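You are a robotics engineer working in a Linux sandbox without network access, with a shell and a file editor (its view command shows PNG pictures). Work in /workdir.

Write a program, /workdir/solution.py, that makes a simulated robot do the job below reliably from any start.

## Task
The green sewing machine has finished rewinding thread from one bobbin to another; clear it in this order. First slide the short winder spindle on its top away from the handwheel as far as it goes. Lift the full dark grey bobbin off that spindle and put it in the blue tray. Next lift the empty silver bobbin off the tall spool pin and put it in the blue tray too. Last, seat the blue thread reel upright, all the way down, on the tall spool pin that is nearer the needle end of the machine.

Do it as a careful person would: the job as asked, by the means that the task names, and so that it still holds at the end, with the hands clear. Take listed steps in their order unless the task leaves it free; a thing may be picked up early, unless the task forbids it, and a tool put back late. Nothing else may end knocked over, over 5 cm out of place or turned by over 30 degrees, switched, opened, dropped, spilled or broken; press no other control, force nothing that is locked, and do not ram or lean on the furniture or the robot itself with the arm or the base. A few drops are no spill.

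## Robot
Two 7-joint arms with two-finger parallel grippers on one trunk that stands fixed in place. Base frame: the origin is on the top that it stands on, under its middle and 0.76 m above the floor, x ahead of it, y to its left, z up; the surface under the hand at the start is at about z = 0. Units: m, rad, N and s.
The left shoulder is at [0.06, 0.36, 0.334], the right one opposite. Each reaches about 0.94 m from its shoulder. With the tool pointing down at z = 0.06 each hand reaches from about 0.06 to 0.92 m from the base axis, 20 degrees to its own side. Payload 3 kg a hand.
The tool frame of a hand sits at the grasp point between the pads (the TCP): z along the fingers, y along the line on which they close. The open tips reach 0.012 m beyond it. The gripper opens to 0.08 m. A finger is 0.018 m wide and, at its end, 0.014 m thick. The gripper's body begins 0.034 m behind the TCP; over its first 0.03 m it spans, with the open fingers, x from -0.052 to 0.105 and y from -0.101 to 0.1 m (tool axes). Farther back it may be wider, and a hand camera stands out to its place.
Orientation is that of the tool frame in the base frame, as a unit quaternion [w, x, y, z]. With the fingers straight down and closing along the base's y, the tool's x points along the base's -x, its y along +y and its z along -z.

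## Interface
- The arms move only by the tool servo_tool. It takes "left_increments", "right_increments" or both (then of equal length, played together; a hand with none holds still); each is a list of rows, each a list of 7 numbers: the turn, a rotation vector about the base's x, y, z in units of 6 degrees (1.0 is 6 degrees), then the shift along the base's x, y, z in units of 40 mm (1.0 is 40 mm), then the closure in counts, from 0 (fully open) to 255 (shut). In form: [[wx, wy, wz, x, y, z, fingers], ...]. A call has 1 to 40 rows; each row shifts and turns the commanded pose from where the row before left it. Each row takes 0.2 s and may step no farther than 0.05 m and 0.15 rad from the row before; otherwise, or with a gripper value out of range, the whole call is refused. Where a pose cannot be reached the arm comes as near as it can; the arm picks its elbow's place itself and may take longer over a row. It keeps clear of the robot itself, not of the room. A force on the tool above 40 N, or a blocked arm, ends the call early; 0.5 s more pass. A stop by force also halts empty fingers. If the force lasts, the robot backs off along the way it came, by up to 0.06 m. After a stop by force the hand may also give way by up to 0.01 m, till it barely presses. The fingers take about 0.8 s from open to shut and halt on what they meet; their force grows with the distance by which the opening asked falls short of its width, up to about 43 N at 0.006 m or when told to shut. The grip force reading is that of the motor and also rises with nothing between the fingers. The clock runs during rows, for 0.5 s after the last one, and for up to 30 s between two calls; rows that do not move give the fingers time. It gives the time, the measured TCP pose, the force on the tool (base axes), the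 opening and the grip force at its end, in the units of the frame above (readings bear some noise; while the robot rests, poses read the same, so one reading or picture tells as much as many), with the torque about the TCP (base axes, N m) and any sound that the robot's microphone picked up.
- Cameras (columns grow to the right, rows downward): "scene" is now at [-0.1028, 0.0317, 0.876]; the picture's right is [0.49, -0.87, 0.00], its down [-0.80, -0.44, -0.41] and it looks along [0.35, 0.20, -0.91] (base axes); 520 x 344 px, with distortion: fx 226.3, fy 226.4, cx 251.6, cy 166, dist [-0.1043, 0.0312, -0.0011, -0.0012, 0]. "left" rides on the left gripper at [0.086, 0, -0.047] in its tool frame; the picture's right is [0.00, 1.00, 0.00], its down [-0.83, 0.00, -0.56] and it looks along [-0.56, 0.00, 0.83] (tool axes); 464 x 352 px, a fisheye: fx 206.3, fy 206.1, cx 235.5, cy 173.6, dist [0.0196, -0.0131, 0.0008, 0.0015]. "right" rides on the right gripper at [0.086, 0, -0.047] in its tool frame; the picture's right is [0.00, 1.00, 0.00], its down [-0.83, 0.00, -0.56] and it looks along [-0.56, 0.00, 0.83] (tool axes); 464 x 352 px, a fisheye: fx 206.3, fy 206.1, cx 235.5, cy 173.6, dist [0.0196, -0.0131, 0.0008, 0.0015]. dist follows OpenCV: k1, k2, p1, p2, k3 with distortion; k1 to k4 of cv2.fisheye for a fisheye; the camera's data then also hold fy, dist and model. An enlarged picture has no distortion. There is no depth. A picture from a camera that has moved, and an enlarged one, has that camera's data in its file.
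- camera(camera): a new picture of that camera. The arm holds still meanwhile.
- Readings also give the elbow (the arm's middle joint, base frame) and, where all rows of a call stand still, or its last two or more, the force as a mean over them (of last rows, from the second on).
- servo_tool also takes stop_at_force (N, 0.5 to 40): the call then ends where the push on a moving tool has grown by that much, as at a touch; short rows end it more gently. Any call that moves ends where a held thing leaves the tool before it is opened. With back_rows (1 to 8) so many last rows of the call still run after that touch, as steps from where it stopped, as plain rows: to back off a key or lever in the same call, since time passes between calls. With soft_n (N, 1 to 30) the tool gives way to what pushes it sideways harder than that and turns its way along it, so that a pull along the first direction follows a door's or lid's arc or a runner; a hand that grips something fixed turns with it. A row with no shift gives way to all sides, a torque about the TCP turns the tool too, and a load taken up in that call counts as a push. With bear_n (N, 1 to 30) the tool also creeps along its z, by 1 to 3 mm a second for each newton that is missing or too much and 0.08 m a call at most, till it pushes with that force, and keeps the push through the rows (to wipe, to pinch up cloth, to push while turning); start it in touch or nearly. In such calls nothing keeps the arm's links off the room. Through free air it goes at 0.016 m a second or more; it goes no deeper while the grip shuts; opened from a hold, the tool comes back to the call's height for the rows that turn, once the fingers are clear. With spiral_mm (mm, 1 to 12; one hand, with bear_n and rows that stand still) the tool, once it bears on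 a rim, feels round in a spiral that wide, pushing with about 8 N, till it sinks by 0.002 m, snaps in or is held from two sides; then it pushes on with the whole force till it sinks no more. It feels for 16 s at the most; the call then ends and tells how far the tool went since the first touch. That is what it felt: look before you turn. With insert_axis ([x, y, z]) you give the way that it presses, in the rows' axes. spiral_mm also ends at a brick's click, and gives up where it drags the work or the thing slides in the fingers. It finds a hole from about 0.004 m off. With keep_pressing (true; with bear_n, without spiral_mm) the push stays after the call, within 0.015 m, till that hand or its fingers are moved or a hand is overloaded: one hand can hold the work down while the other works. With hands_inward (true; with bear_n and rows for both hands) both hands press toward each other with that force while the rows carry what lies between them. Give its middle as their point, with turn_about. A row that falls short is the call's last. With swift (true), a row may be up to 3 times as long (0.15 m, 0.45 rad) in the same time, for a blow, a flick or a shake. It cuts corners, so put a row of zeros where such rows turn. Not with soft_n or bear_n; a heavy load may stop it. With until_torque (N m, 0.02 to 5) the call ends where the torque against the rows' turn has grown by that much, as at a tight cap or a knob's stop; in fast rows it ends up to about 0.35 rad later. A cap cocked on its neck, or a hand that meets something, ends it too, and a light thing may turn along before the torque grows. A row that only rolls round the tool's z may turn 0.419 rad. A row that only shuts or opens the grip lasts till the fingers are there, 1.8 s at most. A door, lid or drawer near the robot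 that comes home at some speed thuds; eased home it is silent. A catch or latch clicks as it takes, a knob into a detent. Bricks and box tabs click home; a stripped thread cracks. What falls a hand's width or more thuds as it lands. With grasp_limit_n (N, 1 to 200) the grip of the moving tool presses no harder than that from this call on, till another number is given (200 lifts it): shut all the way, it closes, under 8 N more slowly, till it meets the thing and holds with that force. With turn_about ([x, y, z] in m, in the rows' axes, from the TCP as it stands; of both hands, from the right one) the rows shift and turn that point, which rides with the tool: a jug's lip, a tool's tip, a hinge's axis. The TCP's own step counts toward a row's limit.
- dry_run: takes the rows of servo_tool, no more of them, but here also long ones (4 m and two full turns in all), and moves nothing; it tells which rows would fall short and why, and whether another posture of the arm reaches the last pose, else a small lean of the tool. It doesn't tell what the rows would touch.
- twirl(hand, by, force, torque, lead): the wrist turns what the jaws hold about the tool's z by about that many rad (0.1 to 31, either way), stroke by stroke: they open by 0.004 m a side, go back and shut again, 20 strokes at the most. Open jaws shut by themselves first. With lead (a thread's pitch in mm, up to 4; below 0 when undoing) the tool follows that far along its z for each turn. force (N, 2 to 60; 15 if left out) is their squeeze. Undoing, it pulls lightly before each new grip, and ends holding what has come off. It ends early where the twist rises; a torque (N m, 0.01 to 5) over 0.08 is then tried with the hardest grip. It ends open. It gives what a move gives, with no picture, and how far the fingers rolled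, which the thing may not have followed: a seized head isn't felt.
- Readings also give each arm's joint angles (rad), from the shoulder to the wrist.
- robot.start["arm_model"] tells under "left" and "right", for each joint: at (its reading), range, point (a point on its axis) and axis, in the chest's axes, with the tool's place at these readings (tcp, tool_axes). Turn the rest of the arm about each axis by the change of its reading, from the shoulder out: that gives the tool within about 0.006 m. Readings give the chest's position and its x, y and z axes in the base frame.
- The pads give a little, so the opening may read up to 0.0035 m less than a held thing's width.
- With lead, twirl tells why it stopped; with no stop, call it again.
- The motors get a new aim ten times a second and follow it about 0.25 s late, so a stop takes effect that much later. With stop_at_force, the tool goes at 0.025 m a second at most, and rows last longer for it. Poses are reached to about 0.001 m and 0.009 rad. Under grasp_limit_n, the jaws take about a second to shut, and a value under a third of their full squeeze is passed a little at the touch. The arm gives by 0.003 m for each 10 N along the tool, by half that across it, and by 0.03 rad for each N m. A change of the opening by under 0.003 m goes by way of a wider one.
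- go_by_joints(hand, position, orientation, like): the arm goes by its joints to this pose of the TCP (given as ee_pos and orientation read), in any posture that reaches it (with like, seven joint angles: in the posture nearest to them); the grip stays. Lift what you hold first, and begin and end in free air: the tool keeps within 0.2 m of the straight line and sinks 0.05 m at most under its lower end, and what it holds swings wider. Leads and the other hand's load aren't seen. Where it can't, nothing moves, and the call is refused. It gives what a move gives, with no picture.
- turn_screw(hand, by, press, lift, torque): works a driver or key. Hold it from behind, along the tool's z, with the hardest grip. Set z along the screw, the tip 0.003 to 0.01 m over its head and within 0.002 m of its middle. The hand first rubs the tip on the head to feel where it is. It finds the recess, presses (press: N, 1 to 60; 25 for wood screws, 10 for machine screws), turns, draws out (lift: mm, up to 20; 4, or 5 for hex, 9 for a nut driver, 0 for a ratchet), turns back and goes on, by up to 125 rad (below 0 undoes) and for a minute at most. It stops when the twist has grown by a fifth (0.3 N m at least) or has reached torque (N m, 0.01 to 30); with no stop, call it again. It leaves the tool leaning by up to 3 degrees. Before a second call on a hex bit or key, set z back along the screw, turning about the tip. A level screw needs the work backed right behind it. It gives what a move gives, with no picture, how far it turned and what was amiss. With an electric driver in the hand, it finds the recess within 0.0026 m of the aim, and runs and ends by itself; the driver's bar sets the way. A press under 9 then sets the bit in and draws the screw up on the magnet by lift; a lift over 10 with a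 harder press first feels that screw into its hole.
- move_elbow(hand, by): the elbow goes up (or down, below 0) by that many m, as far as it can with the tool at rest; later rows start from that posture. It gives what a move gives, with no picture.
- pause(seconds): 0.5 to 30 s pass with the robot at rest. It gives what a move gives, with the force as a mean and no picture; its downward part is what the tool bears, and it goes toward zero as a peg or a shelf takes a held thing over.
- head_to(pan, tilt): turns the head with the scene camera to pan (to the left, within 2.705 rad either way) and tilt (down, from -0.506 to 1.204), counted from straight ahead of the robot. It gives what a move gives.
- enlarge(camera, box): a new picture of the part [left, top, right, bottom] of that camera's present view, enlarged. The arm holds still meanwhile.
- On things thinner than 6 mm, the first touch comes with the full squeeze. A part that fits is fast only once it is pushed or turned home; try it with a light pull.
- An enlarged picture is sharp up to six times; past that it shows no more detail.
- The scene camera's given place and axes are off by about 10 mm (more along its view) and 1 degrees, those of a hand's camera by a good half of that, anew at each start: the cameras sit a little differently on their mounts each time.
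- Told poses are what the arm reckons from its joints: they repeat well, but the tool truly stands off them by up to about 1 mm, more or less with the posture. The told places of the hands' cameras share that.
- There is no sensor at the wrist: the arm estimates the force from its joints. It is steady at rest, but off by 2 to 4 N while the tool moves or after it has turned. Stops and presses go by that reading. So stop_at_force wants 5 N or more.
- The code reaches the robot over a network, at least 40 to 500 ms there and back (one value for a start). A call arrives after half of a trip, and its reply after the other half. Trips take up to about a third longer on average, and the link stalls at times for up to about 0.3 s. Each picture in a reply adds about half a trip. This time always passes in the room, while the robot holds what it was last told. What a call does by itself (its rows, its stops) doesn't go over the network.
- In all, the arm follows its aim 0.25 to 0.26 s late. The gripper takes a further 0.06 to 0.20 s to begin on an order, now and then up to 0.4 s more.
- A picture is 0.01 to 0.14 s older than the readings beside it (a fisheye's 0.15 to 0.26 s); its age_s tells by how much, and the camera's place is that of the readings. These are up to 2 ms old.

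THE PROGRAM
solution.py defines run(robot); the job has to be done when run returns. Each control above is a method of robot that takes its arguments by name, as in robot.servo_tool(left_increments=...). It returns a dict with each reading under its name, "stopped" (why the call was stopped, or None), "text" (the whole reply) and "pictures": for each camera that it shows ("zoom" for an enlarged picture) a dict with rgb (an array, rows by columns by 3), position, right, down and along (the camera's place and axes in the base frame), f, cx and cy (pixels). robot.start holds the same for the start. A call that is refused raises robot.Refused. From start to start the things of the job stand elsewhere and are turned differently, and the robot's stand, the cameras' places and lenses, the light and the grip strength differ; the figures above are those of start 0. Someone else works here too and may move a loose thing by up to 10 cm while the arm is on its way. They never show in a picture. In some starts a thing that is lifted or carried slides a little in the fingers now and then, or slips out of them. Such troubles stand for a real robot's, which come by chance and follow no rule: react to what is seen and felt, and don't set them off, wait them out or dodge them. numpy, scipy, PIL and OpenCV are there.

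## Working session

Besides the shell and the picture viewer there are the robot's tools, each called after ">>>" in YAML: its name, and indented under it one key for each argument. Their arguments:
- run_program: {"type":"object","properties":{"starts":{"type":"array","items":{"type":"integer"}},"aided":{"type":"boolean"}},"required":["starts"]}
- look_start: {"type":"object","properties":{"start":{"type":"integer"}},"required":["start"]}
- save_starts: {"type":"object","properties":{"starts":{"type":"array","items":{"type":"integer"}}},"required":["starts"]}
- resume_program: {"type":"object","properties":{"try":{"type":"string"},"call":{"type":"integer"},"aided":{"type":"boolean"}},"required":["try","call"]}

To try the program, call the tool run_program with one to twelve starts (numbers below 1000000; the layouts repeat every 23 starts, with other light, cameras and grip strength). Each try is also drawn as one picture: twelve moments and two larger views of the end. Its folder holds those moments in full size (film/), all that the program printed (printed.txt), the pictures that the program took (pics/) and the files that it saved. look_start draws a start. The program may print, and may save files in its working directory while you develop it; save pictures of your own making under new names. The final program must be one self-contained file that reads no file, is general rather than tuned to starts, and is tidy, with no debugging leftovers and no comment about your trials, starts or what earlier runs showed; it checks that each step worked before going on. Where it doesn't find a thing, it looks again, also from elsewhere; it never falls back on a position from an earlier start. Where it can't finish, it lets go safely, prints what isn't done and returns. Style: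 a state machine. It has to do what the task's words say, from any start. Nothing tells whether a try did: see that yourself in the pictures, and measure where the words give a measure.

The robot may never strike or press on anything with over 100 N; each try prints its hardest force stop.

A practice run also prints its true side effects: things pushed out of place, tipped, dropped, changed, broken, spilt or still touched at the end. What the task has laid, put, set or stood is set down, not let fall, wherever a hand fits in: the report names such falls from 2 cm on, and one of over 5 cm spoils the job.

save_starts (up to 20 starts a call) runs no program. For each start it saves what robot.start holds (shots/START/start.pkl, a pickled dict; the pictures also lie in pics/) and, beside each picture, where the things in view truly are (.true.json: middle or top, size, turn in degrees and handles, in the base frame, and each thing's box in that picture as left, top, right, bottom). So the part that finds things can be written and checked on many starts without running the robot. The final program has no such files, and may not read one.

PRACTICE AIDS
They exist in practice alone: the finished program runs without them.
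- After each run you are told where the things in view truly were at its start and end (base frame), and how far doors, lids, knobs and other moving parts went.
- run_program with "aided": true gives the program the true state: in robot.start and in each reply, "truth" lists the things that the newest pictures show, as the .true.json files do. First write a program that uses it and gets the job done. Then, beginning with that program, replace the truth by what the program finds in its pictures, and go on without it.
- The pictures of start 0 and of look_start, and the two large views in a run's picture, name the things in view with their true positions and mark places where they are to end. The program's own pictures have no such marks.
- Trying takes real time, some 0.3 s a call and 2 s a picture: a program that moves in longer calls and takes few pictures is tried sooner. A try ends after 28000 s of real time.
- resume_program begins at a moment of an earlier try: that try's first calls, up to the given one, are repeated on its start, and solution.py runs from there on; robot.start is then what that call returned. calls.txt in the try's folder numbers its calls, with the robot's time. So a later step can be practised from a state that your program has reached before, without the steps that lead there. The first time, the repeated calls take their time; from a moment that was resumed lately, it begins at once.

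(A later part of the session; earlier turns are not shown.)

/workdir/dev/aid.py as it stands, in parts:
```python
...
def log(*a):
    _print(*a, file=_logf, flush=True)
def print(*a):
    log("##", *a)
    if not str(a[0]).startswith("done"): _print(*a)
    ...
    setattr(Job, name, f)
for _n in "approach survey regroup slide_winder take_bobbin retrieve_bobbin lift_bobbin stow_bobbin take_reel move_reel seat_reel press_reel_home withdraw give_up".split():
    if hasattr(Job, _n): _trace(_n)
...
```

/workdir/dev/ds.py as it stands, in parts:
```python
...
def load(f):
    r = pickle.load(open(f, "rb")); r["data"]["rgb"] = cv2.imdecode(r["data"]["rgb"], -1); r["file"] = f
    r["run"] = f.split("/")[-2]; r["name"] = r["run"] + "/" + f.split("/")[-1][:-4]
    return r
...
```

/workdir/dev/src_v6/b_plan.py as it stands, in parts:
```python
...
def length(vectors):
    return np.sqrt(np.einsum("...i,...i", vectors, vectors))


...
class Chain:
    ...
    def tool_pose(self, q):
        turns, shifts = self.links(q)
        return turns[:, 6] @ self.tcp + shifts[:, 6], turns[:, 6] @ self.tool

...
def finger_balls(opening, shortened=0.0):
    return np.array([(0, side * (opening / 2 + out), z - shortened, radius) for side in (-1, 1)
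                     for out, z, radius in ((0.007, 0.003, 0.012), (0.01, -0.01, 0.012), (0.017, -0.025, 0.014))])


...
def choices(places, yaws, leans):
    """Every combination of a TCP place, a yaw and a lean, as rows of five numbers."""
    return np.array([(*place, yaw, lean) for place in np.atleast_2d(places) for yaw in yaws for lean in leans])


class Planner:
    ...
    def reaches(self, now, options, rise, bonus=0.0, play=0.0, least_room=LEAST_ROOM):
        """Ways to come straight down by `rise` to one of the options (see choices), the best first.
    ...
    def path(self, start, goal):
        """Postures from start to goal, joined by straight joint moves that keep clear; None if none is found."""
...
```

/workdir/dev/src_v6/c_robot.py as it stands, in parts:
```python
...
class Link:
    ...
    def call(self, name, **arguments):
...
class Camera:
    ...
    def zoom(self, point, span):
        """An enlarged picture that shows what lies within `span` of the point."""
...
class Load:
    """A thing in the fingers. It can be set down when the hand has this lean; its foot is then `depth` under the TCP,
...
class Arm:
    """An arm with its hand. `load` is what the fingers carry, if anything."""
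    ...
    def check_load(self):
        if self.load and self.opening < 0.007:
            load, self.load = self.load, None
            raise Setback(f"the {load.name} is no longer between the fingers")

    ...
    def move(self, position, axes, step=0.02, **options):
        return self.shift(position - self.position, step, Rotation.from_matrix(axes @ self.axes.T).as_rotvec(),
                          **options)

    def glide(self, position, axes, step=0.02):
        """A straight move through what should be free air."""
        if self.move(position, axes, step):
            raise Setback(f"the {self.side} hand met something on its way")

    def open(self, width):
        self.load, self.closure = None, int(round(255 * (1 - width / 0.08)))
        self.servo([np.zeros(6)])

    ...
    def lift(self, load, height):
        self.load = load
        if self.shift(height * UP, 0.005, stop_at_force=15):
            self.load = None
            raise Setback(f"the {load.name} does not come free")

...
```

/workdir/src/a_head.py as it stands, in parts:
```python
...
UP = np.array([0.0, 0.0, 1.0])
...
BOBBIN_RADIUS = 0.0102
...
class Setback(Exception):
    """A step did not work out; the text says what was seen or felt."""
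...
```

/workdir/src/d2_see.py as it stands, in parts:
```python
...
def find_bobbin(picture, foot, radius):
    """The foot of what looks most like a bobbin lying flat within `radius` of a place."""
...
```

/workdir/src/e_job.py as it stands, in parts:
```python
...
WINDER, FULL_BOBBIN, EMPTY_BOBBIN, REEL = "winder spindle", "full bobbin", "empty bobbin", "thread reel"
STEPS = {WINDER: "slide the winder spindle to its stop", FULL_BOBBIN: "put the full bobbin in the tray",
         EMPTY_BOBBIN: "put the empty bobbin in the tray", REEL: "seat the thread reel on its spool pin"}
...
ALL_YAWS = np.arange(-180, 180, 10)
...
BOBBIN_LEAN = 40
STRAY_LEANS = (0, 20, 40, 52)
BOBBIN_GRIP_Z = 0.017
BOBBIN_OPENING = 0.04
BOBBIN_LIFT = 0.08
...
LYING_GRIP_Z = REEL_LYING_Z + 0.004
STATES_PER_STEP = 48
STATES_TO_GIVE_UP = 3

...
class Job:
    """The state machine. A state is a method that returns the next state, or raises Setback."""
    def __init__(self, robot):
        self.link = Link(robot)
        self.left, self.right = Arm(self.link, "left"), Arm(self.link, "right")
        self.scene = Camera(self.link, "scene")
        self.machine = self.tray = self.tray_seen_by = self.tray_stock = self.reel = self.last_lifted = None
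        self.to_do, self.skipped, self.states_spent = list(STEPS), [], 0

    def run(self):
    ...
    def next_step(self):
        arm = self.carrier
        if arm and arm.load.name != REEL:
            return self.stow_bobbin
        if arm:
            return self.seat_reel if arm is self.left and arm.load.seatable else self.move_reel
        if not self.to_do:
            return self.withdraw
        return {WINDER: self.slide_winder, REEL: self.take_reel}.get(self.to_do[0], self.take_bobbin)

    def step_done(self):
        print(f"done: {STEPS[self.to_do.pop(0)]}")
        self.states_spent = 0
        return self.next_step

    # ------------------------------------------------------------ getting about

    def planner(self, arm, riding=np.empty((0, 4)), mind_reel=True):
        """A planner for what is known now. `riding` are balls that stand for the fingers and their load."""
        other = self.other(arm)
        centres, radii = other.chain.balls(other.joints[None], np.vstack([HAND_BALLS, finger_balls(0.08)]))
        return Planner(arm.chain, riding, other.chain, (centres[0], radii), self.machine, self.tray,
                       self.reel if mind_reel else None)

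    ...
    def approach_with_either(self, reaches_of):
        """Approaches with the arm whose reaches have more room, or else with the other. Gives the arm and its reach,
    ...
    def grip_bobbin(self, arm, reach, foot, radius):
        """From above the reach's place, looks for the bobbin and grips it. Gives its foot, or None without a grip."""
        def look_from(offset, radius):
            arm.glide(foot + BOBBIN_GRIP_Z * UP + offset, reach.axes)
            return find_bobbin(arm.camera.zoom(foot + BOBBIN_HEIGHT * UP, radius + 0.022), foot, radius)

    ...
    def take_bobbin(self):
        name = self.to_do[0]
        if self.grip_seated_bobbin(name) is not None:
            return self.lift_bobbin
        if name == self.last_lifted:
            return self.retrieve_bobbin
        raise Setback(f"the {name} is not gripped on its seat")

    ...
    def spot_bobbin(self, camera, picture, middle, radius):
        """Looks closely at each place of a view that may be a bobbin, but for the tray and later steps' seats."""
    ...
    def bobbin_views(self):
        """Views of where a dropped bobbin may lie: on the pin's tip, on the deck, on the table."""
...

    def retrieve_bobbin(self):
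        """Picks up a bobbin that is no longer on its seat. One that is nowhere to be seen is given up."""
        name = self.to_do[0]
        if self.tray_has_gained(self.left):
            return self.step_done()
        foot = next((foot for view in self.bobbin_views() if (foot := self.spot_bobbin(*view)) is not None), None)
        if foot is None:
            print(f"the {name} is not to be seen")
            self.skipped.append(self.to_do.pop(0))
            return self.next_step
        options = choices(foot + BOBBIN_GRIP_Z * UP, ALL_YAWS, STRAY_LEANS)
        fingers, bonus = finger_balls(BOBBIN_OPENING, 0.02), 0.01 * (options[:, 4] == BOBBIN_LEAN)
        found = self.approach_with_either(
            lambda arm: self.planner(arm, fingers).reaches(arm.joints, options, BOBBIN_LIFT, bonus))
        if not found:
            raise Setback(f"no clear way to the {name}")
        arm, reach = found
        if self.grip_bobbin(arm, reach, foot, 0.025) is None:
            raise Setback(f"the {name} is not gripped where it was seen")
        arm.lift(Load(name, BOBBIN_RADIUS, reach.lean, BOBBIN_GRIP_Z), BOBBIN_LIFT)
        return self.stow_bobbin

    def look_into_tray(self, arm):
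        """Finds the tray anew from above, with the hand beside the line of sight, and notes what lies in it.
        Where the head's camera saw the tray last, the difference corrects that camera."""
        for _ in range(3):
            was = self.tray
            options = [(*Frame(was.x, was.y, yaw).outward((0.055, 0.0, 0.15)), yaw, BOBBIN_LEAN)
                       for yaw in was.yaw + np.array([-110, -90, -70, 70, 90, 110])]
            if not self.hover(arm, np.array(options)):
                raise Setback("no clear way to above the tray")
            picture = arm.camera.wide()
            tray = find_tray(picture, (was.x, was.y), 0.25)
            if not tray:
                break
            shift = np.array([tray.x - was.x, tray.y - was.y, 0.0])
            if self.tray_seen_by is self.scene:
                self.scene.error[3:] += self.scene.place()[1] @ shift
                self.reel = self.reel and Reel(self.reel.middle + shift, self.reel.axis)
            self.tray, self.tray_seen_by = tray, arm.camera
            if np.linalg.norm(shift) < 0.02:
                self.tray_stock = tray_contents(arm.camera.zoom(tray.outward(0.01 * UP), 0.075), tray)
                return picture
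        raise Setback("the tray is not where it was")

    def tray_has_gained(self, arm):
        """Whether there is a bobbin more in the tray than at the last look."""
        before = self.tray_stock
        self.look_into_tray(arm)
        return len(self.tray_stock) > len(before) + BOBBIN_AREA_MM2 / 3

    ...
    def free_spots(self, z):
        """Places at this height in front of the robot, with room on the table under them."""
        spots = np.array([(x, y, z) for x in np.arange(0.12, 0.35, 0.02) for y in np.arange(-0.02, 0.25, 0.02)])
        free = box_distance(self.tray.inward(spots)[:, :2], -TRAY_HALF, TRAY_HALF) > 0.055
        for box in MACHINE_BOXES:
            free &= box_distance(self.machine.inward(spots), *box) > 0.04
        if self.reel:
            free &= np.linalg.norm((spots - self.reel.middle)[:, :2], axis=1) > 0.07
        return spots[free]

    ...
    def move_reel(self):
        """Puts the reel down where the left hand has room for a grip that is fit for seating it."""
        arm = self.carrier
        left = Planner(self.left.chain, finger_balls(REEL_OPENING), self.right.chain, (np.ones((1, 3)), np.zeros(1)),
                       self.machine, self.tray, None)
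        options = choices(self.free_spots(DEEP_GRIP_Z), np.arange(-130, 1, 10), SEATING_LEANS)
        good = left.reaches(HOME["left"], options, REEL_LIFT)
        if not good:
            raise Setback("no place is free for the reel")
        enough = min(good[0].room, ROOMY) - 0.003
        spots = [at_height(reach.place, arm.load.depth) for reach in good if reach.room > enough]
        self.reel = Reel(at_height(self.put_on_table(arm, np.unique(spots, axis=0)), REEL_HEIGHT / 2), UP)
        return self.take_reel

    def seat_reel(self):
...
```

View /workdir/view/m.png

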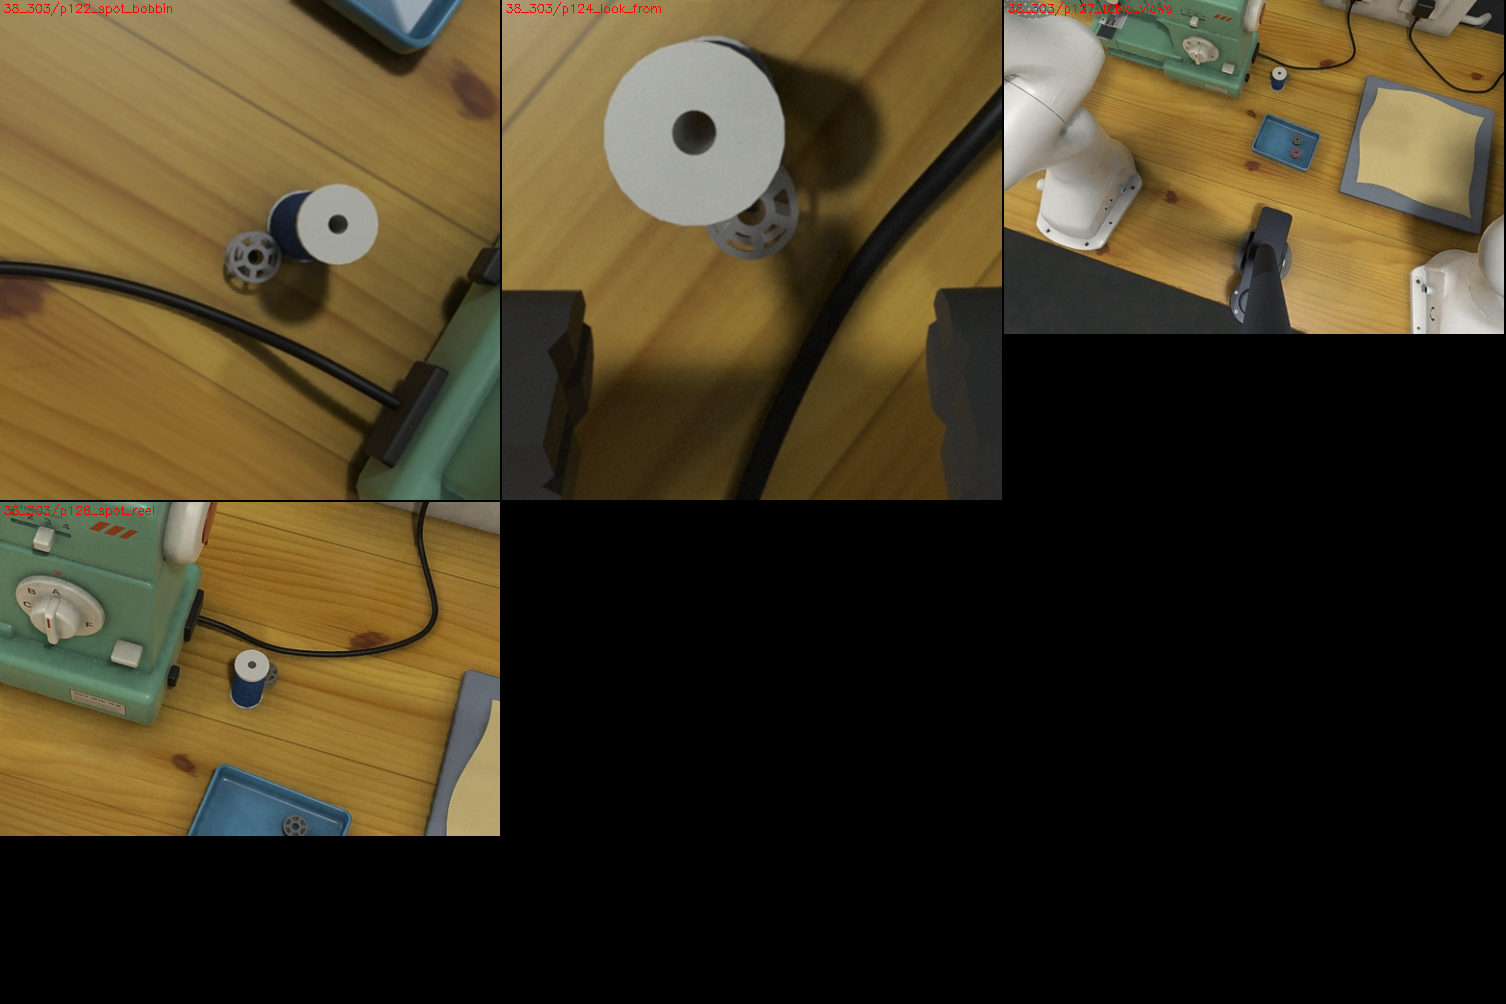

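```bash
cd /workdir; for f in runs/0[2-3]*/log.txt; do if grep -q "no longer between" $f && ! grep -q INJECT $f; then echo "== $f"; grep -B4 "no longer between" $f | cut -c1-230 | head -12; fi; done | head -90
echo; python - <<'E'
import glob,re,os
import numpy as np
vals={'first':[], 'second':[]}
for f in sorted(glob.glob('/workdir/runs/03[4-8]*/log.txt')):
    d=os.path.dirname(f)
    t=open(f).read()
    if 'INJECT' in t or 'retrieve_bobbin' in t: continue
    ns=[int(os.path.basename(p)[1:4]) for p in sorted(glob.glob(d+'/p*_look_from.pkl'))]
    out=[]
    for n in ns:
        m=re.search(rf'p{n} find_bobbin -> (.*) \[([\d.]+)\] ',t)
        if m: out.append(float(m.group(2)))
    print(os.path.basename(d), out)
E
```

```text
== runs/034_start66/log.txt
    p25 find_reel -> [0.1501 0.249  0.028 ] [0. 0. 1.] [0.97] 0.4s
    p26 find_reel -> [0.1501 0.249  0.028 ] [0. 0. 1.] [0.76] 0.5s
[189.2] call 112 move_reel w0.0281/0.0799
    go_by_joints t 198.0 at [0.3066, 0.0505, 0.1114] F [-1.2, -0.2, -0.3] w 0.0 stopped stopped (left hand): the held thing left the tool; the commanded pose is now the measured one {'stopped (left hand)': 'the held thing left the
## move_reel: the thread reel is no longer between the fingers
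== runs/038_start202/log.txt
  [142.8] approach left [0.0645 0.2028 0.034 ] yaw -80 lean 45.0 room 0.018 [-0.36  0.79  1.52  2.9  -0.71  1.34  0.69]
    p25 find_reel -> [0.0658 0.2024 0.028 ] [0. 0. 1.] [0.99] 0.4s
    p26 find_reel -> [0.0658 0.2028 0.028 ] [0. 0. 1.] [1.0] 0.4s
    servo_tool t 154.2 at [0.0659, 0.2028, 0.0995] F [0.9, -1.0, -0.3] w 0.0 stopped stopped in row 16 (left hand): the held thing left the tool; the commanded pose is now the measured one {}
## take_reel: the thread reel is no longer between the fingers
== runs/038_start303/log.txt
    p20 find_tray -> (0.2306 0.0197 -4.8) [1.0] 0.6s
    p21 tray_contents -> 706 points [] 0.0s
    p20 find_reel -> [0.3559 0.0725 0.028 ] [0. 0. 1.] [0.91] 0.7s
    go_by_joints t 134.5 at [0.2299, 0.0377, 0.26] F [0.2, -1.4, -0.4] w 0.0 stopped stopped (left hand): the held thing left the tool; the commanded pose is now the measured one {'heard': 'thud', 'stopped (left hand)': 'the held 
## stow_bobbin: the empty bobbin is no longer between the fingers

034_start62 [0.93, 0.88, 0.71, 0.74]
034_start63 [0.91, 0.87, 0.58, 0.7]
034_start64 [0.91, 0.87, 0.63, 0.6]
034_start65 [0.95, 0.88, 0.63, 0.68]
034_start66 [0.86, 0.88, 0.65, 0.69]
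034_start67 [0.95, 0.86, 0.68, 0.72]
034_start68 [0.97, 0.92, 0.73, 0.74]
035_start68 []
038_start101 [0.92, 0.88, 0.68, 0.69]
038_start202 [0.89, 0.86, 0.52, 0.66]
038_start404 [0.98, 0.95, 0.67, 0.68]
038_start505 [0.93, 0.89, 0.68, 0.69]
038_start606 [0.97, 0.94, 0.68, 0.72]
038_start68 [0.95, 0.93, 0.7, 0.72]
038_start707 [0.91, 0.87, 0.62, 0.7]
```

```bash
cd /workdir; sed -n 1,60p runs/038_start303/log.txt | cut -c1-200; sed -n 55,92p runs/038_start303/calls.txt | cut -c1-260
```

```text
[0.0] call 0 survey w0.0801/0.0801
    p1 find_machine -> [0.3334 0.3088 0.23  ] [] 0.1s
  [12.3] approach left [0.3784 0.3088 0.46  ] yaw 0 lean 34.0 room 0.076 [-0.9  -0.54  0.8   2.05  0.24  2.07 -0.24]
    p2 mount_error -> [-0.0018  0.0001  0.0086 -0.0037 -0.0004  0.001 ] [0.86] 2.0s
    p3 find_deck -> (0.3894 0.3508 -0.2) [0.78] 0.6s
  [19.9] approach left [0.4103 0.3377 0.44  ] yaw -0 lean 34.0 room 0.085 [-0.88 -0.38  0.79  2.03  0.16  1.98 -0.19]
    p4 find_deck -> (0.3895 0.3510 -0.3) [0.83] 0.6s
    p5 find_tray -> (0.2128 0.0047 -5.6) [1.0] 0.4s
    p6 find_reel -> [0.3397 0.0554 0.028 ] [0. 0. 1.] [1.0] 0.4s
  [33.9] approach left [ 0.2265 -0.0485  0.15  ] yaw -76 lean 40.0 room 0.099 [ 0.2   0.74  1.11  2.02 -0.56  1.59  0.36]
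    p7 find_tray -> (0.2298 0.0197 -4.9) [1.0] 0.6s
  [36.8] approach left [ 0.2442 -0.0334  0.15  ] yaw -75 lean 40.0 room 0.114 [ 0.16  0.69  1.09  2.05 -0.55  1.57  0.31]
    p8 find_tray -> (0.2301 0.0197 -5.1) [1.0] 0.6s
    p9 tray_contents -> 357 points [] 0.0s
[36.8] call 28 slide_winder w0.03/0.0801
  [44.6] approach left [0.3605 0.1836 0.298 ] yaw -90 lean 40.0 room 0.036 [ 0.28 -0.4   0.48  2.35 -0.35  1.61 -0.83]
    p10 find_bobbin -> [0.3624 0.1786 0.281 ] [0.94] 0.9s
    p11 find_bobbin -> [0.3625 0.1787 0.281 ] [0.9] 0.9s
    servo_tool t 60.0 at [0.3621, 0.1899, 0.2983] F [-1.7, -2.4, 0.0] w 0.0195 stopped touch {'heard': 'click'}
    p12 find_bobbin -> [0.3629 0.1901 0.281 ] [0.95] 0.6s
    p12 find_felt -> [0.3962 0.2275 0.279 ] [0.91] 0.1s
## done: slide the winder spindle to its stop
[60.0] call 43 lift_bobbin w0.0195/0.0801
[65.3] call 44 stow_bobbin w0.0195/0.0801
  [72.2] approach left [ 0.2252 -0.0351  0.15  ] yaw -95 lean 40.0 room 0.055 [ 0.76  0.36  0.54  2.14 -0.4   1.4  -0.11]
    p13 find_tray -> (0.2304 0.0193 -4.8) [1.0] 0.6s
    p14 tray_contents -> 349 points [] 0.0s
    p13 find_reel -> [0.3557 0.0725 0.028 ] [0. 0. 1.] [0.89] 0.8s
  [80.9] approach left [ 0.2468 -0.0002  0.02  ] yaw -5 lean 40.0 room 0.020 [0.51 0.43 0.39 2.36 0.42 0.93 0.48]
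    p15 find_tray -> (0.2297 0.0196 -4.7) [1.0] 0.3s
    servo_tool t 86.4 at [0.2472, -0.0005, 0.0226] F [0.1, 0.4, 0.9] w 0.0183 stopped touch {}
  [96.0] approach left [ 0.2448 -0.0338  0.15  ] yaw -75 lean 40.0 room 0.085 [ 0.72  0.39  0.47  2.07 -0.23  1.43  0.04]
    p16 find_tray -> (0.2303 0.0194 -5.3) [1.0] 0.7s
    p17 tray_contents -> 703 points [] 0.0s
## done: put the full bobbin in the tray
[96.0] call 64 take_bobbin w0.0264/0.0801
  [104.1] approach left [0.3895 0.351  0.296 ] yaw -0 lean 40.0 room 0.015 [ 0.15 -0.23 -0.12  2.19 -0.    1.88  0.04]
    p18 find_bobbin -> [0.3898 0.3519 0.279 ] [0.61] 0.9s
    p19 find_bobbin -> [0.3898 0.3521 0.279 ] [0.69] 0.9s
[116.3] call 77 lift_bobbin w0.0192/0.0801
[120.5] call 78 stow_bobbin w0.0192/0.0801
  [129.1] approach left [ 0.2442 -0.0338  0.15  ] yaw -75 lean 40.0 room 0.083 [ 0.76  0.38  0.43  2.08 -0.22  1.42  0.02]
    p20 find_tray -> (0.2306 0.0197 -4.8) [1.0] 0.6s
    p21 tray_contents -> 706 points [] 0.0s
    p20 find_reel -> [0.3559 0.0725 0.028 ] [0. 0. 1.] [0.91] 0.7s
    go_by_joints t 134.5 at [0.2299, 0.0377, 0.26] F [0.2, -1.4, -0.4] w 0.0 stopped stopped (left hand): the held thing left the tool; the commanded pose is now the measured one {'heard': 'thud', 'st
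## stow_bobbin: the empty bobbin is no longer between the fingers
[134.5] call 86 regroup w0.0/0.0801
[140.8] call 89 survey w0.0099/0.0801
    p22 find_machine -> [0.3503 0.3227 0.23  ] [] 0.0s
  [154.0] approach left [0.3953 0.3227 0.46  ] yaw 0 lean 34.0 room 0.104 [-0.95 -0.48  0.83  2.01  0.22  2.05 -0.24]
    p23 find_deck -> (0.3895 0.3508 -0.3) [0.8] 0.6s
    p24 find_tray -> (0.2297 0.0196 -5.7) [1.0] 0.4s
    p25 find_reel -> [0.3567 0.0705 0.028 ] [0. 0. 1.] [1.0] 0.4s
[157.0] call 101 take_bobbin w0.0099/0.0801
  [164.9] approach left [0.3895 0.3508 0.296 ] yaw -0 lean 40.0 room 0.015 [-1.01 -0.4   0.92  2.18  0.16  1.91 -0.25]
    p26 find_bobbin -> [0.3877 0.3514 0.279 ] [0.43] 1.1s
    p27 find_bobbin -> None [0.24] 0.9s
[183.7] call 116 retrieve_bobbin w0.0156/0.0801
  [191.7] approach left [ 0.2433 -0.0337  0.15  ] yaw -76 lean 40.0 room 0.103 [ 0.31  0.56  0.92  2.06 -0.44  1.5   0.2 ]
55 82.9 s servo_tool
56 86.4 s servo_tool
57 87.6 s servo_tool
58 90.2 s servo_tool
59 92.7 s servo_tool
60 94.6 s go_by_joints
61 94.9 s dry_run
62 96.0 s servo_tool
63 96.4 s camera
64 97.5 s enlarge
65 100.8 s go_by_joints
66 102.5 s go_by_joints
67 102.8 s dry_run
68 104.1 s servo_tool
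69 105.3 s servo_tool
70 106.5 s servo_tool
71 106.8 s enlarge
72 109.0 s servo_tool
73 110.6 s servo_tool
74 110.9 s enlarge
75 113.0 s servo_tool
76 114.8 s servo_tool
77 116.3 s servo_tool
78 120.5 s servo_tool
79 122.7 s servo_tool
80 124.6 s go_by_joints
81 126.9 s go_by_joints
82 127.1 s dry_run
83 129.1 s servo_tool
84 129.3 s camera
85 130.3 s enlarge
86 134.5 s go_by_joints
87 136.1 s servo_tool
88 136.6 s dry_run
89 140.8 s servo_tool
90 142.3 s go_by_joints
91 145.6 s go_by_joints
92 147.8 s go_by_joints
```

```bash
cd /workdir; python - <<'E'
import glob,re,os
for f in sorted(glob.glob('/workdir/runs/0[2-3]*/log.txt')):
    d=os.path.dirname(f)
    t=open(f).read()
    ns=[int(os.path.basename(p)[1:4]) for p in sorted(glob.glob(d+'/p*_look_from.pkl'))]
    out=[]
    for n in ns:
        m=re.search(rf'p{n} find_bobbin -> (.*) \[([\d.]+)\] ',t)
        if m: out.append((float(m.group(2)), 'T' if ' 0.    ]' in m.group(1) else ''))
    if out and (min(o[0] for o in out)<0.58 or len(out)!=4): print(os.path.basename(d), 'INJ' if 'INJECT' in t else '', ' '.join(f"{a}{b}" for a,b in out))
E
cat dev/ds.py | head -60; cat dev/mk.sh; cat dev/lg.py
```

```text
023_start11 INJ 0.99 0.91 0.41 0.42 0.44 0.35 0.37 0.4 0.43 0.36 0.38 0.44 0.38 0.4 0.4 0.43 0.36 0.4 0.37 0.44 0.38 0.38 0.39 0.43 0.35 0.39 0.42 0.44 0.38 0.41 0.37 0.43 0.37 0.37 0.39 0.44 0.36 0.4 0.41 0.43 0.37 0.38 0.4 0.44 0.42 0.37 0.43 0.36 0.37 0.4 0.44 0.36 0.4 0.36 0.42 0.39 0.43 0.44 0.38 0.38 0.38 0.46 0.37
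023_start6 INJ 0.88 0.86 0.49 0.36 0.46 0.35 0.41 0.37 0.46 0.36 0.44 0.34 0.44 0.35 0.45 0.36 0.48 0.36 0.44 0.37 0.46 0.38 0.44 0.42 0.44 0.38 0.44 0.39 0.36 0.41 0.4 0.36 0.44 0.43 0.45 0.36 0.45 0.34 0.44 0.35
023_start7 INJ 0.99 0.9 0.44 0.35 0.49 0.4 0.41 0.35 0.49 0.37 0.47 0.38 0.49 0.37 0.42 0.43 0.35 0.44 0.38 0.44 0.98 0.75 0.64 0.7 0.65 0.7
023_start9 INJ 0.89 0.86 0.43 0.32 0.43 0.31 0.42 0.36 0.38 0.43T 0.54T 0.37 0.43 0.33 0.38 0.33 0.44 0.31 0.24 0.3 0.39 0.4 0.39 0.4 0.36 0.41 0.27 0.26 0.31 0.37 0.29 0.42 0.37 0.35 0.45 0.33 0.34 0.35 0.43 0.36 0.39 0.41 0.39 0.39 0.45 0.33 0.44 0.31 0.43 0.36 0.4 0.42 0.34 0.42 0.27 0.28 0.27 0.36 0.32 0.42
024_start11 INJ 0.97 0.75 0.4 0.36 0.6 0.44 0.41 0.36 0.99 0.75 0.65 0.68 0.43 0.26 0.81 0.72
024_start13 INJ 0.95 0.96 0.46 0.4 0.36 0.44 0.4 0.4 0.42 0.39 0.4 0.35 0.43 0.43 0.44 0.4 0.4 0.42 0.44 0.39 0.44 0.43 0.43 0.42 0.42 0.43 0.4 0.41 0.4 0.44 0.37 0.43 0.41 0.44 0.4 0.39 0.41
024_start6 INJ 0.88 0.87 0.41 0.35 0.62 0.65 0.42 0.23 0.42 0.23 0.42 0.23 0.42 0.24 0.42 0.23 0.42 0.23 0.42 0.22 0.42 0.25 0.41 0.2 0.41 0.23 0.42 0.23 0.42 0.22 0.42 0.19 0.42 0.22 0.42 0.25
024_start9 INJ 0.92 0.85 0.38 0.35 0.43 0.35 0.97T 0.91T 0.48 0.63 0.51 0.69
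031_start12 INJ 0.9 0.87 0.57 0.66
031_start6 INJ 0.9 0.88 0.54 0.63
032_start52  0.89 0.89 0.51 0.64
033_start57  0.9 0.87 0.54 0.62
033_start58  0.94 0.85 0.57 0.66
033_start60  0.94 0.88 0.57 0.68
036_start3 INJ 0.9 0.87 0.53 0.56 0.44 0.3
038_start202  0.89 0.86 0.52 0.66
038_start303  0.94 0.9 0.61 0.69 0.43 0.24 0.48T 0.42 0.22 0.59T 0.43 0.13 0.56T 0.24 0.42 0.26 0.6T 0.19 0.42 0.23 0.39T 0.19 0.42 0.24 0.4T 0.27 0.42 0.24 0.42 0.28 0.41 0.26
"""dataset helpers"""
import glob, pickle, os, sys, importlib.util, numpy as np, cv2
np.set_printoptions(precision=4, suppress=True, linewidth=170)
def lib(*names):
    ns = {}
    src = "".join(open(f"/workdir/src/{n}").read() for n in (names or [f for f in sorted(os.listdir("/workdir/src")) if f[0] in "abcd" and f.endswith(".py")]))
    open("/workdir/dev/_lib.py", "w").write(src)
    spec = importlib.util.spec_from_file_location("_lib", "/workdir/dev/_lib.py"); m = importlib.util.module_from_spec(spec); sys.modules["_lib"] = m; spec.loader.exec_module(m)
    return m
def load(f):
    r = pickle.load(open(f, "rb")); r["data"]["rgb"] = cv2.imdecode(r["data"]["rgb"], -1); r["file"] = f
    r["run"] = f.split("/")[-2]; r["name"] = r["run"] + "/" + f.split("/")[-1][:-4]
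    return r
def files(tag, runs="01[678]_*"):
    out = []
    for pat in runs.split(","):
        out += sorted(glob.glob(f"/workdir/runs/{pat}/p*_{tag}.pkl"))
    return out
CASTS = {}
def cast(L, r):
    if "cast" in r: return r["cast"]
    n = int(r["run"].split("start")[1]); cam = "scene" if r["data"]["position"][2] > .8 else side(r)
    if (n, cam) not in CASTS:
        d = pickle.load(open(f"/workdir/shots/{n}/start.pkl", "rb"))["pictures"][cam]
        CASTS[n, cam] = L.Picture(d, *L.Camera.told(d)).colour_cast()
    return CASTS[n, cam]
def pic(L, r, error=None, hand=False):
    d = r["data"]; pos, axes = np.array(d["position"]), np.array([d["right"], d["down"], d["along"]])
    if error is None: error = r.get("error", np.zeros(6))
    p = L.Picture(d, pos + error[3:] @ axes, L.Rotation.from_rotvec(error[:3]).as_matrix() @ axes, cast(L, r))
    if hand and pos[2] < .8:
        w = r["readings"][side(r) + "_gripper_width"]; p.hand = (*pose(L, r), w, bool(r["readings"][side(r) + "_grasp_force"] > 8 and w > .007))
    p.rgb = d["rgb"].astype(np.float32)
    return p
def side(r):
    p = np.array(r["data"]["position"])
    return min(("left", "right"), key=lambda s: np.linalg.norm(p - r["readings"][s + "_ee_pos"]))
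def pose(L, r, s=None):
    s = s or side(r)
    return np.array(r["readings"][s + "_ee_pos"]), L.Rotation.from_quat(np.roll(r["readings"][s + "_orientation"], -1)).as_matrix()
def sheet(images, cols, size, labels=None, out="/workdir/view/m.png"):
    tiles = []
    for i, im in enumerate(images):
        im = np.clip(im, 0, 255).astype(np.uint8)
        if im.ndim == 2: im = np.dstack([im] * 3)
        k = size / max(im.shape[:2]); im = cv2.resize(im, None, fx=k, fy=k, interpolation=cv2.INTER_AREA if k < 1 else cv2.INTER_LINEAR)
        tiles.append(np.ascontiguousarray(im))
    h, w = max(t.shape[0] for t in tiles), max(t.shape[1] for t in tiles)
    rows = (len(tiles) + cols - 1) // cols
    big = np.zeros((rows * (h + 2), cols * (w + 2), 3), np.uint8)
    for i, t in enumerate(tiles):
        if labels: cv2.putText(t, labels[i], (3, 12), 0, .4, (255, 0, 0), 1)
        y, x = i // cols * (h + 2), i % cols * (w + 2); big[y:y + t.shape[0], x:x + t.shape[1]] = t
    cv2.imwrite(out, big[..., ::-1])
def draw(p, *outlines, colour=(255, 0, 0)):
    im = np.ascontiguousarray(np.clip(p.rgb, 0, 255).astype(np.uint8)) if hasattr(p, "rgb") else p
    for o in outlines:
        for u in p.pixels(o[p.shows(o[:, :3]) & (o[:, 9] > 0), :3]):
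            if np.abs(u).max() < 5000: cv2.circle(im, (int(round(u[0] * 8)), int(round(u[1] * 8))), 7, colour, -1, cv2.LINE_AA, 3)
    return im
#!/bin/bash
# usage: mk.sh [extra files]
cd /workdir; cat src/a_head.py src/b_plan.py src/c_robot.py src/d1_fit.py src/d2_see.py src/e_job.py "$@" > solution.py; python3 -m py_compile solution.py
"""compact log summary: lg.py RUNGLOB"""
import sys, glob, re
for d in sorted(glob.glob(f"/workdir/runs/{sys.argv[1]}")):
    try: L = open(d + "/log.txt").read().splitlines()
    except FileNotFoundError: continue
    states, notes, low = [], [], {}
    for l in L:
        m = re.match(r"\[([\d.]+)\] call (\d+) (\w+)", l)
        if m:
            if m[3] not in ("lift_bobbin",): states.append(f"{m[3].split('_')[0]}@{float(m[1]):.0f}/{m[2]}")
            continue
        if l.startswith("##"):
            if not l.startswith("## done"): notes.append(l)
            continue
        m = re.match(r"\s+p(\d+) (\w+) -> (.*) (\[[^\[]*\]) ([\d.]+)s", l)
        if m:
            seen = eval(m[4])
            if m[3].startswith("None"): notes.append(f"p{m[1]} {m[2]} None {seen}")
            elif seen: low[m[2]] = min(low.get(m[2], 1), max(seen))
            continue
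        if "approach" in l:
            m = re.search(r"room ([-\d.]+)", l)
            if not m or float(m[1]) < 0.008 or "right" in l: notes.append(l.strip()[:100])
            continue
        if "stopped touch" in l and "heard" not in l: continue
        if "'heard': 'click'" in l: continue
        notes.append(l.strip()[:230])
    print("==", d.split("/")[-1], " ".join(states))
    print("   low:", " ".join(f"{k.replace('find_','')}={v}" for k, v in low.items()))
    for n in notes: print("   ", n)
```

```bash
cd /workdir; python - <<'E'
import re
p='src/c_robot.py'; s=open(p).read()
s=s.replace('''    def glide(self, position, axes, step=0.02):
        """A straight move through what should be free air."""
        if self.move(position, axes, step):''','''    def glide(self, position, axes, step=0.02, **options):
        """A straight move through what should be free air."""
        if self.move(position, axes, step, **options):''')
open(p,'w').write(s)
p='src/e_job.py'; s=open(p).read()
s=s.replace('''STATES_PER_STEP = 48
''','''STRAY_TRIES = 5
STATES_PER_STEP = 48
''')
s=s.replace('''        self.machine = self.tray = self.tray_seen_by = self.tray_stock = self.reel = self.last_lifted = None
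        self.to_do, self.skipped, self.states_spent = list(STEPS), [], 0
''','''        self.machine = self.tray = self.tray_seen_by = self.tray_stock = self.reel = None
        self.last_lifted = self.stray = None
        self.to_do, self.skipped, self.states_spent, self.stray_tries = list(STEPS), [], 0, 0
''')
s=s.replace('''        if arm:
            return self.seat_reel if arm is self.left and arm.load.seatable else self.move_reel
        if not self.to_do:
            return self.withdraw
''','''        if arm:
            return self.seat_reel if self.to_do == [REEL] and arm is self.left and arm.load.seatable else self.move_reel
        if not self.to_do:
            return self.withdraw
        if self.stray is not None:
            return self.retrieve_bobbin
''')
s=s.replace('''        print(f"done: {STEPS[self.to_do.pop(0)]}")
        self.states_spent = 0
        return self.next_step
''','''        print(f"done: {STEPS[self.to_do.pop(0)]}")
        self.states_spent = self.stray_tries = 0
        return self.next_step

    def skip_step(self, reason):
        print(reason)
        self.skipped.append(self.to_do.pop(0))
        self.states_spent = self.stray_tries = 0
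        self.stray = None
        return self.next_step
''')
s=s.replace('''            arm.glide(foot + BOBBIN_GRIP_Z * UP + offset, reach.axes)
            return find_bobbin(''','''            arm.glide(foot + BOBBIN_GRIP_Z * UP + offset, reach.axes, 0.005, stop_at_force=12)
            return find_bobbin(''')
s=s.replace('''        if name == self.last_lifted:
            return self.retrieve_bobbin
''','''        if name == self.last_lifted:
            return self.search_bobbin
''')
a=s.index('    def retrieve_bobbin(self):'); b=s.index('    def look_into_tray(self, arm):')
s=s[:a]+'''    def search_bobbin(self):
        """Looks for a bobbin that is no longer on its seat."""
        if self.tray_has_gained(self.left):
            return self.step_done()
        for view in self.bobbin_views():
            self.stray = self.spot_bobbin(*view)
            if self.stray is not None:
                return self.retrieve_bobbin
        return self.skip_step(f"the {self.to_do[0]} is not to be seen")

    def retrieve_bobbin(self):
        """Picks a stray bobbin up. If the reel is too near it, that is moved first."""
        name = self.to_do[0]
        self.stray_tries += 1
        if self.stray_tries > STRAY_TRIES:
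            return self.skip_step(f"the {name} can't be picked up")
        if self.reel and length(self.reel.middle - self.stray) < 0.06:
            return self.take_reel
        for _ in range(3):
            was = self.stray
            options = choices(was + BOBBIN_GRIP_Z * UP, ALL_YAWS, STRAY_LEANS)
            fingers, bonus = finger_balls(BOBBIN_OPENING, 0.02), 0.01 * (options[:, 4] == BOBBIN_LEAN)
            found = self.approach_with_either(
                lambda arm: self.planner(arm, fingers).reaches(arm.joints, options, BOBBIN_LIFT, bonus))
            if not found:
                raise Setback(f"no clear way to the {name}")
            arm, reach = found
            arm.open(BOBBIN_OPENING)
            self.stray = self.spot_bobbin(arm.camera, arm.camera.zoom(was, 0.06), was, 0.04)
            if self.stray is None:
                raise Setback(f"the {name} is no longer where it was")
            if length(self.stray - was) < 0.006:
                break
        if self.grip_bobbin(arm, reach, self.stray, 0.005) is None:
            raise Setback(f"the {name} is not gripped where it was seen")
        self.stray = None
        arm.lift(Load(name, BOBBIN_RADIUS, reach.lean, BOBBIN_GRIP_Z), BOBBIN_LIFT)
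        return self.stow_bobbin

'''+s[b:]
s=s.replace('''        if self.reel:
            free &= np.linalg.norm((spots - self.reel.middle)[:, :2], axis=1) > 0.07
        return spots[free]''','''        for place in (self.reel and self.reel.middle, self.stray):
            if place is not None:
                free &= length((spots - place)[:, :2]) > 0.08
        return spots[free]''')
s=s.replace('''REEL_HEIGHT / 2), UP)
        return self.take_reel
''','''REEL_HEIGHT / 2), UP)
        return self.next_step
''')
open(p,'w').write(s)
p='dev/aid.py'; s=open(p).read()
s=s.replace("take_bobbin retrieve_bobbin","take_bobbin search_bobbin retrieve_bobbin")
open(p,'w').write(s)
E
diff dev/src_v6/e_job.py src/e_job.py | head -150
cat > dev/drop4.py <<'E'


# ---- fault injection: let each bobbin go somewhere along its carry
_rng = np.random.default_rng()
_DROPPED, _WHEN = set(), {}
def _let_go(arm, way):
    name = arm.load.name
    _DROPPED.add(name)
    print("INJECT", name, np.round(arm.position, 3), np.round(way, 3))
    wide = int(255 * (1 - (arm.opening + .008) / .08))
    arm.link.call("servo_tool", **{f"{arm.side}_increments": [[0, 0, 0, *map(float, way / 3 / .04), wide]] * 3})
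    arm.link.call("servo_tool", **{f"{arm.side}_increments": [[0, 0, 0, 0, 0, 0, 255]] * 5})
    arm.check_load()
_travel = Arm.travel
def _travel2(self, goal):
    if self.load and self.load.name != REEL and self.load.name not in _DROPPED:
        left = _WHEN.setdefault(self.load.name, [_rng.uniform(0.03, 0.6)])
        postures = np.linspace(self.joints, goal, 41)
        places, _ = self.chain.tool_pose(postures)
        run = np.r_[0, np.cumsum(length(np.diff(places, axis=0)))]
        if run[-1] > left[0] + 0.01:
            i = int(np.clip(np.searchsorted(run, left[0]), 2, 38))
            for _ in range(4):
                if _travel(self, postures[i]): break
            way = places[min(i + 8, 40)] - self.position
            _let_go(self, way * min(1, 0.06 / max(length(way), 1e-6)))
        left[0] -= run[-1]
    return _travel(self, goal)
Arm.travel = _travel2
_sd = Arm.set_down
def _sd2(self, reach, opening):
    if self.load.name != REEL and self.load.name not in _DROPPED:
        _let_go(self, np.zeros(3))
    return _sd(self, reach, opening)
Arm.set_down = _sd2
E
cat > dev/noreel.py <<'E'


# ---- leave the reel step out
_ns = Job.next_step
def _ns2(self):
    return self.withdraw if self.to_do == [REEL] else _ns(self)
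_ns2.__name__ = "next_step"
Job.next_step = _ns2
E
dev/mk.sh dev/aid.py dev/drop4.py dev/noreel.py
```

```text
32a33
> STRAY_TRIES = 5
84,85c85,87
<         self.machine = self.tray = self.tray_seen_by = self.tray_stock = self.reel = self.last_lifted = None
<         self.to_do, self.skipped, self.states_spent = list(STEPS), [], 0
---
>         self.machine = self.tray = self.tray_seen_by = self.tray_stock = self.reel = None
>         self.last_lifted = self.stray = None
>         self.to_do, self.skipped, self.states_spent, self.stray_tries = list(STEPS), [], 0, 0
113c115
<             return self.seat_reel if arm is self.left and arm.load.seatable else self.move_reel
---
>             return self.seat_reel if self.to_do == [REEL] and arm is self.left and arm.load.seatable else self.move_reel
115a118,119
>         if self.stray is not None:
>             return self.retrieve_bobbin
120c124,131
<         self.states_spent = 0
---
>         self.states_spent = self.stray_tries = 0
>         return self.next_step
> 
>     def skip_step(self, reason):
>         print(reason)
>         self.skipped.append(self.to_do.pop(0))
>         self.states_spent = self.stray_tries = 0
>         self.stray = None
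300c311
<             arm.glide(foot + BOBBIN_GRIP_Z * UP + offset, reach.axes)
---
>             arm.glide(foot + BOBBIN_GRIP_Z * UP + offset, reach.axes, 0.005, stop_at_force=12)
347c358
<             return self.retrieve_bobbin
---
>             return self.search_bobbin
376,378c387,388
<     def retrieve_bobbin(self):
<         """Picks up a bobbin that is no longer on its seat. One that is nowhere to be seen is given up."""
<         name = self.to_do[0]
---
>     def search_bobbin(self):
>         """Looks for a bobbin that is no longer on its seat."""
381,393c391,420
<         foot = next((foot for view in self.bobbin_views() if (foot := self.spot_bobbin(*view)) is not None), None)
<         if foot is None:
<             print(f"the {name} is not to be seen")
<             self.skipped.append(self.to_do.pop(0))
<             return self.next_step
<         options = choices(foot + BOBBIN_GRIP_Z * UP, ALL_YAWS, STRAY_LEANS)
<         fingers, bonus = finger_balls(BOBBIN_OPENING, 0.02), 0.01 * (options[:, 4] == BOBBIN_LEAN)
<         found = self.approach_with_either(
<             lambda arm: self.planner(arm, fingers).reaches(arm.joints, options, BOBBIN_LIFT, bonus))
<         if not found:
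<             raise Setback(f"no clear way to the {name}")
<         arm, reach = found
<         if self.grip_bobbin(arm, reach, foot, 0.025) is None:
---
>         for view in self.bobbin_views():
>             self.stray = self.spot_bobbin(*view)
>             if self.stray is not None:
>                 return self.retrieve_bobbin
>         return self.skip_step(f"the {self.to_do[0]} is not to be seen")
> 
>     def retrieve_bobbin(self):
>         """Picks a stray bobbin up. If the reel is too near it, that is moved first."""
>         name = self.to_do[0]
>         self.stray_tries += 1
>         if self.stray_tries > STRAY_TRIES:
>             return self.skip_step(f"the {name} can't be picked up")
>         if self.reel and length(self.reel.middle - self.stray) < 0.06:
>             return self.take_reel
>         for _ in range(3):
>             was = self.stray
>             options = choices(was + BOBBIN_GRIP_Z * UP, ALL_YAWS, STRAY_LEANS)
>             fingers, bonus = finger_balls(BOBBIN_OPENING, 0.02), 0.01 * (options[:, 4] == BOBBIN_LEAN)
>             found = self.approach_with_either(
>                 lambda arm: self.planner(arm, fingers).reaches(arm.joints, options, BOBBIN_LIFT, bonus))
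>             if not found:
>                 raise Setback(f"no clear way to the {name}")
>             arm, reach = found
>             arm.open(BOBBIN_OPENING)
>             self.stray = self.spot_bobbin(arm.camera, arm.camera.zoom(was, 0.06), was, 0.04)
>             if self.stray is None:
>                 raise Setback(f"the {name} is no longer where it was")
>             if length(self.stray - was) < 0.006:
>                 break
>         if self.grip_bobbin(arm, reach, self.stray, 0.005) is None:
394a422
>         self.stray = None
534,535c562,564
<         if self.reel:
<             free &= np.linalg.norm((spots - self.reel.middle)[:, :2], axis=1) > 0.07
---
>         for place in (self.reel and self.reel.middle, self.stray):
>             if place is not None:
>                 free &= length((spots - place)[:, :2]) > 0.08
556c585
<         return self.take_reel
---
>         return self.next_step
```

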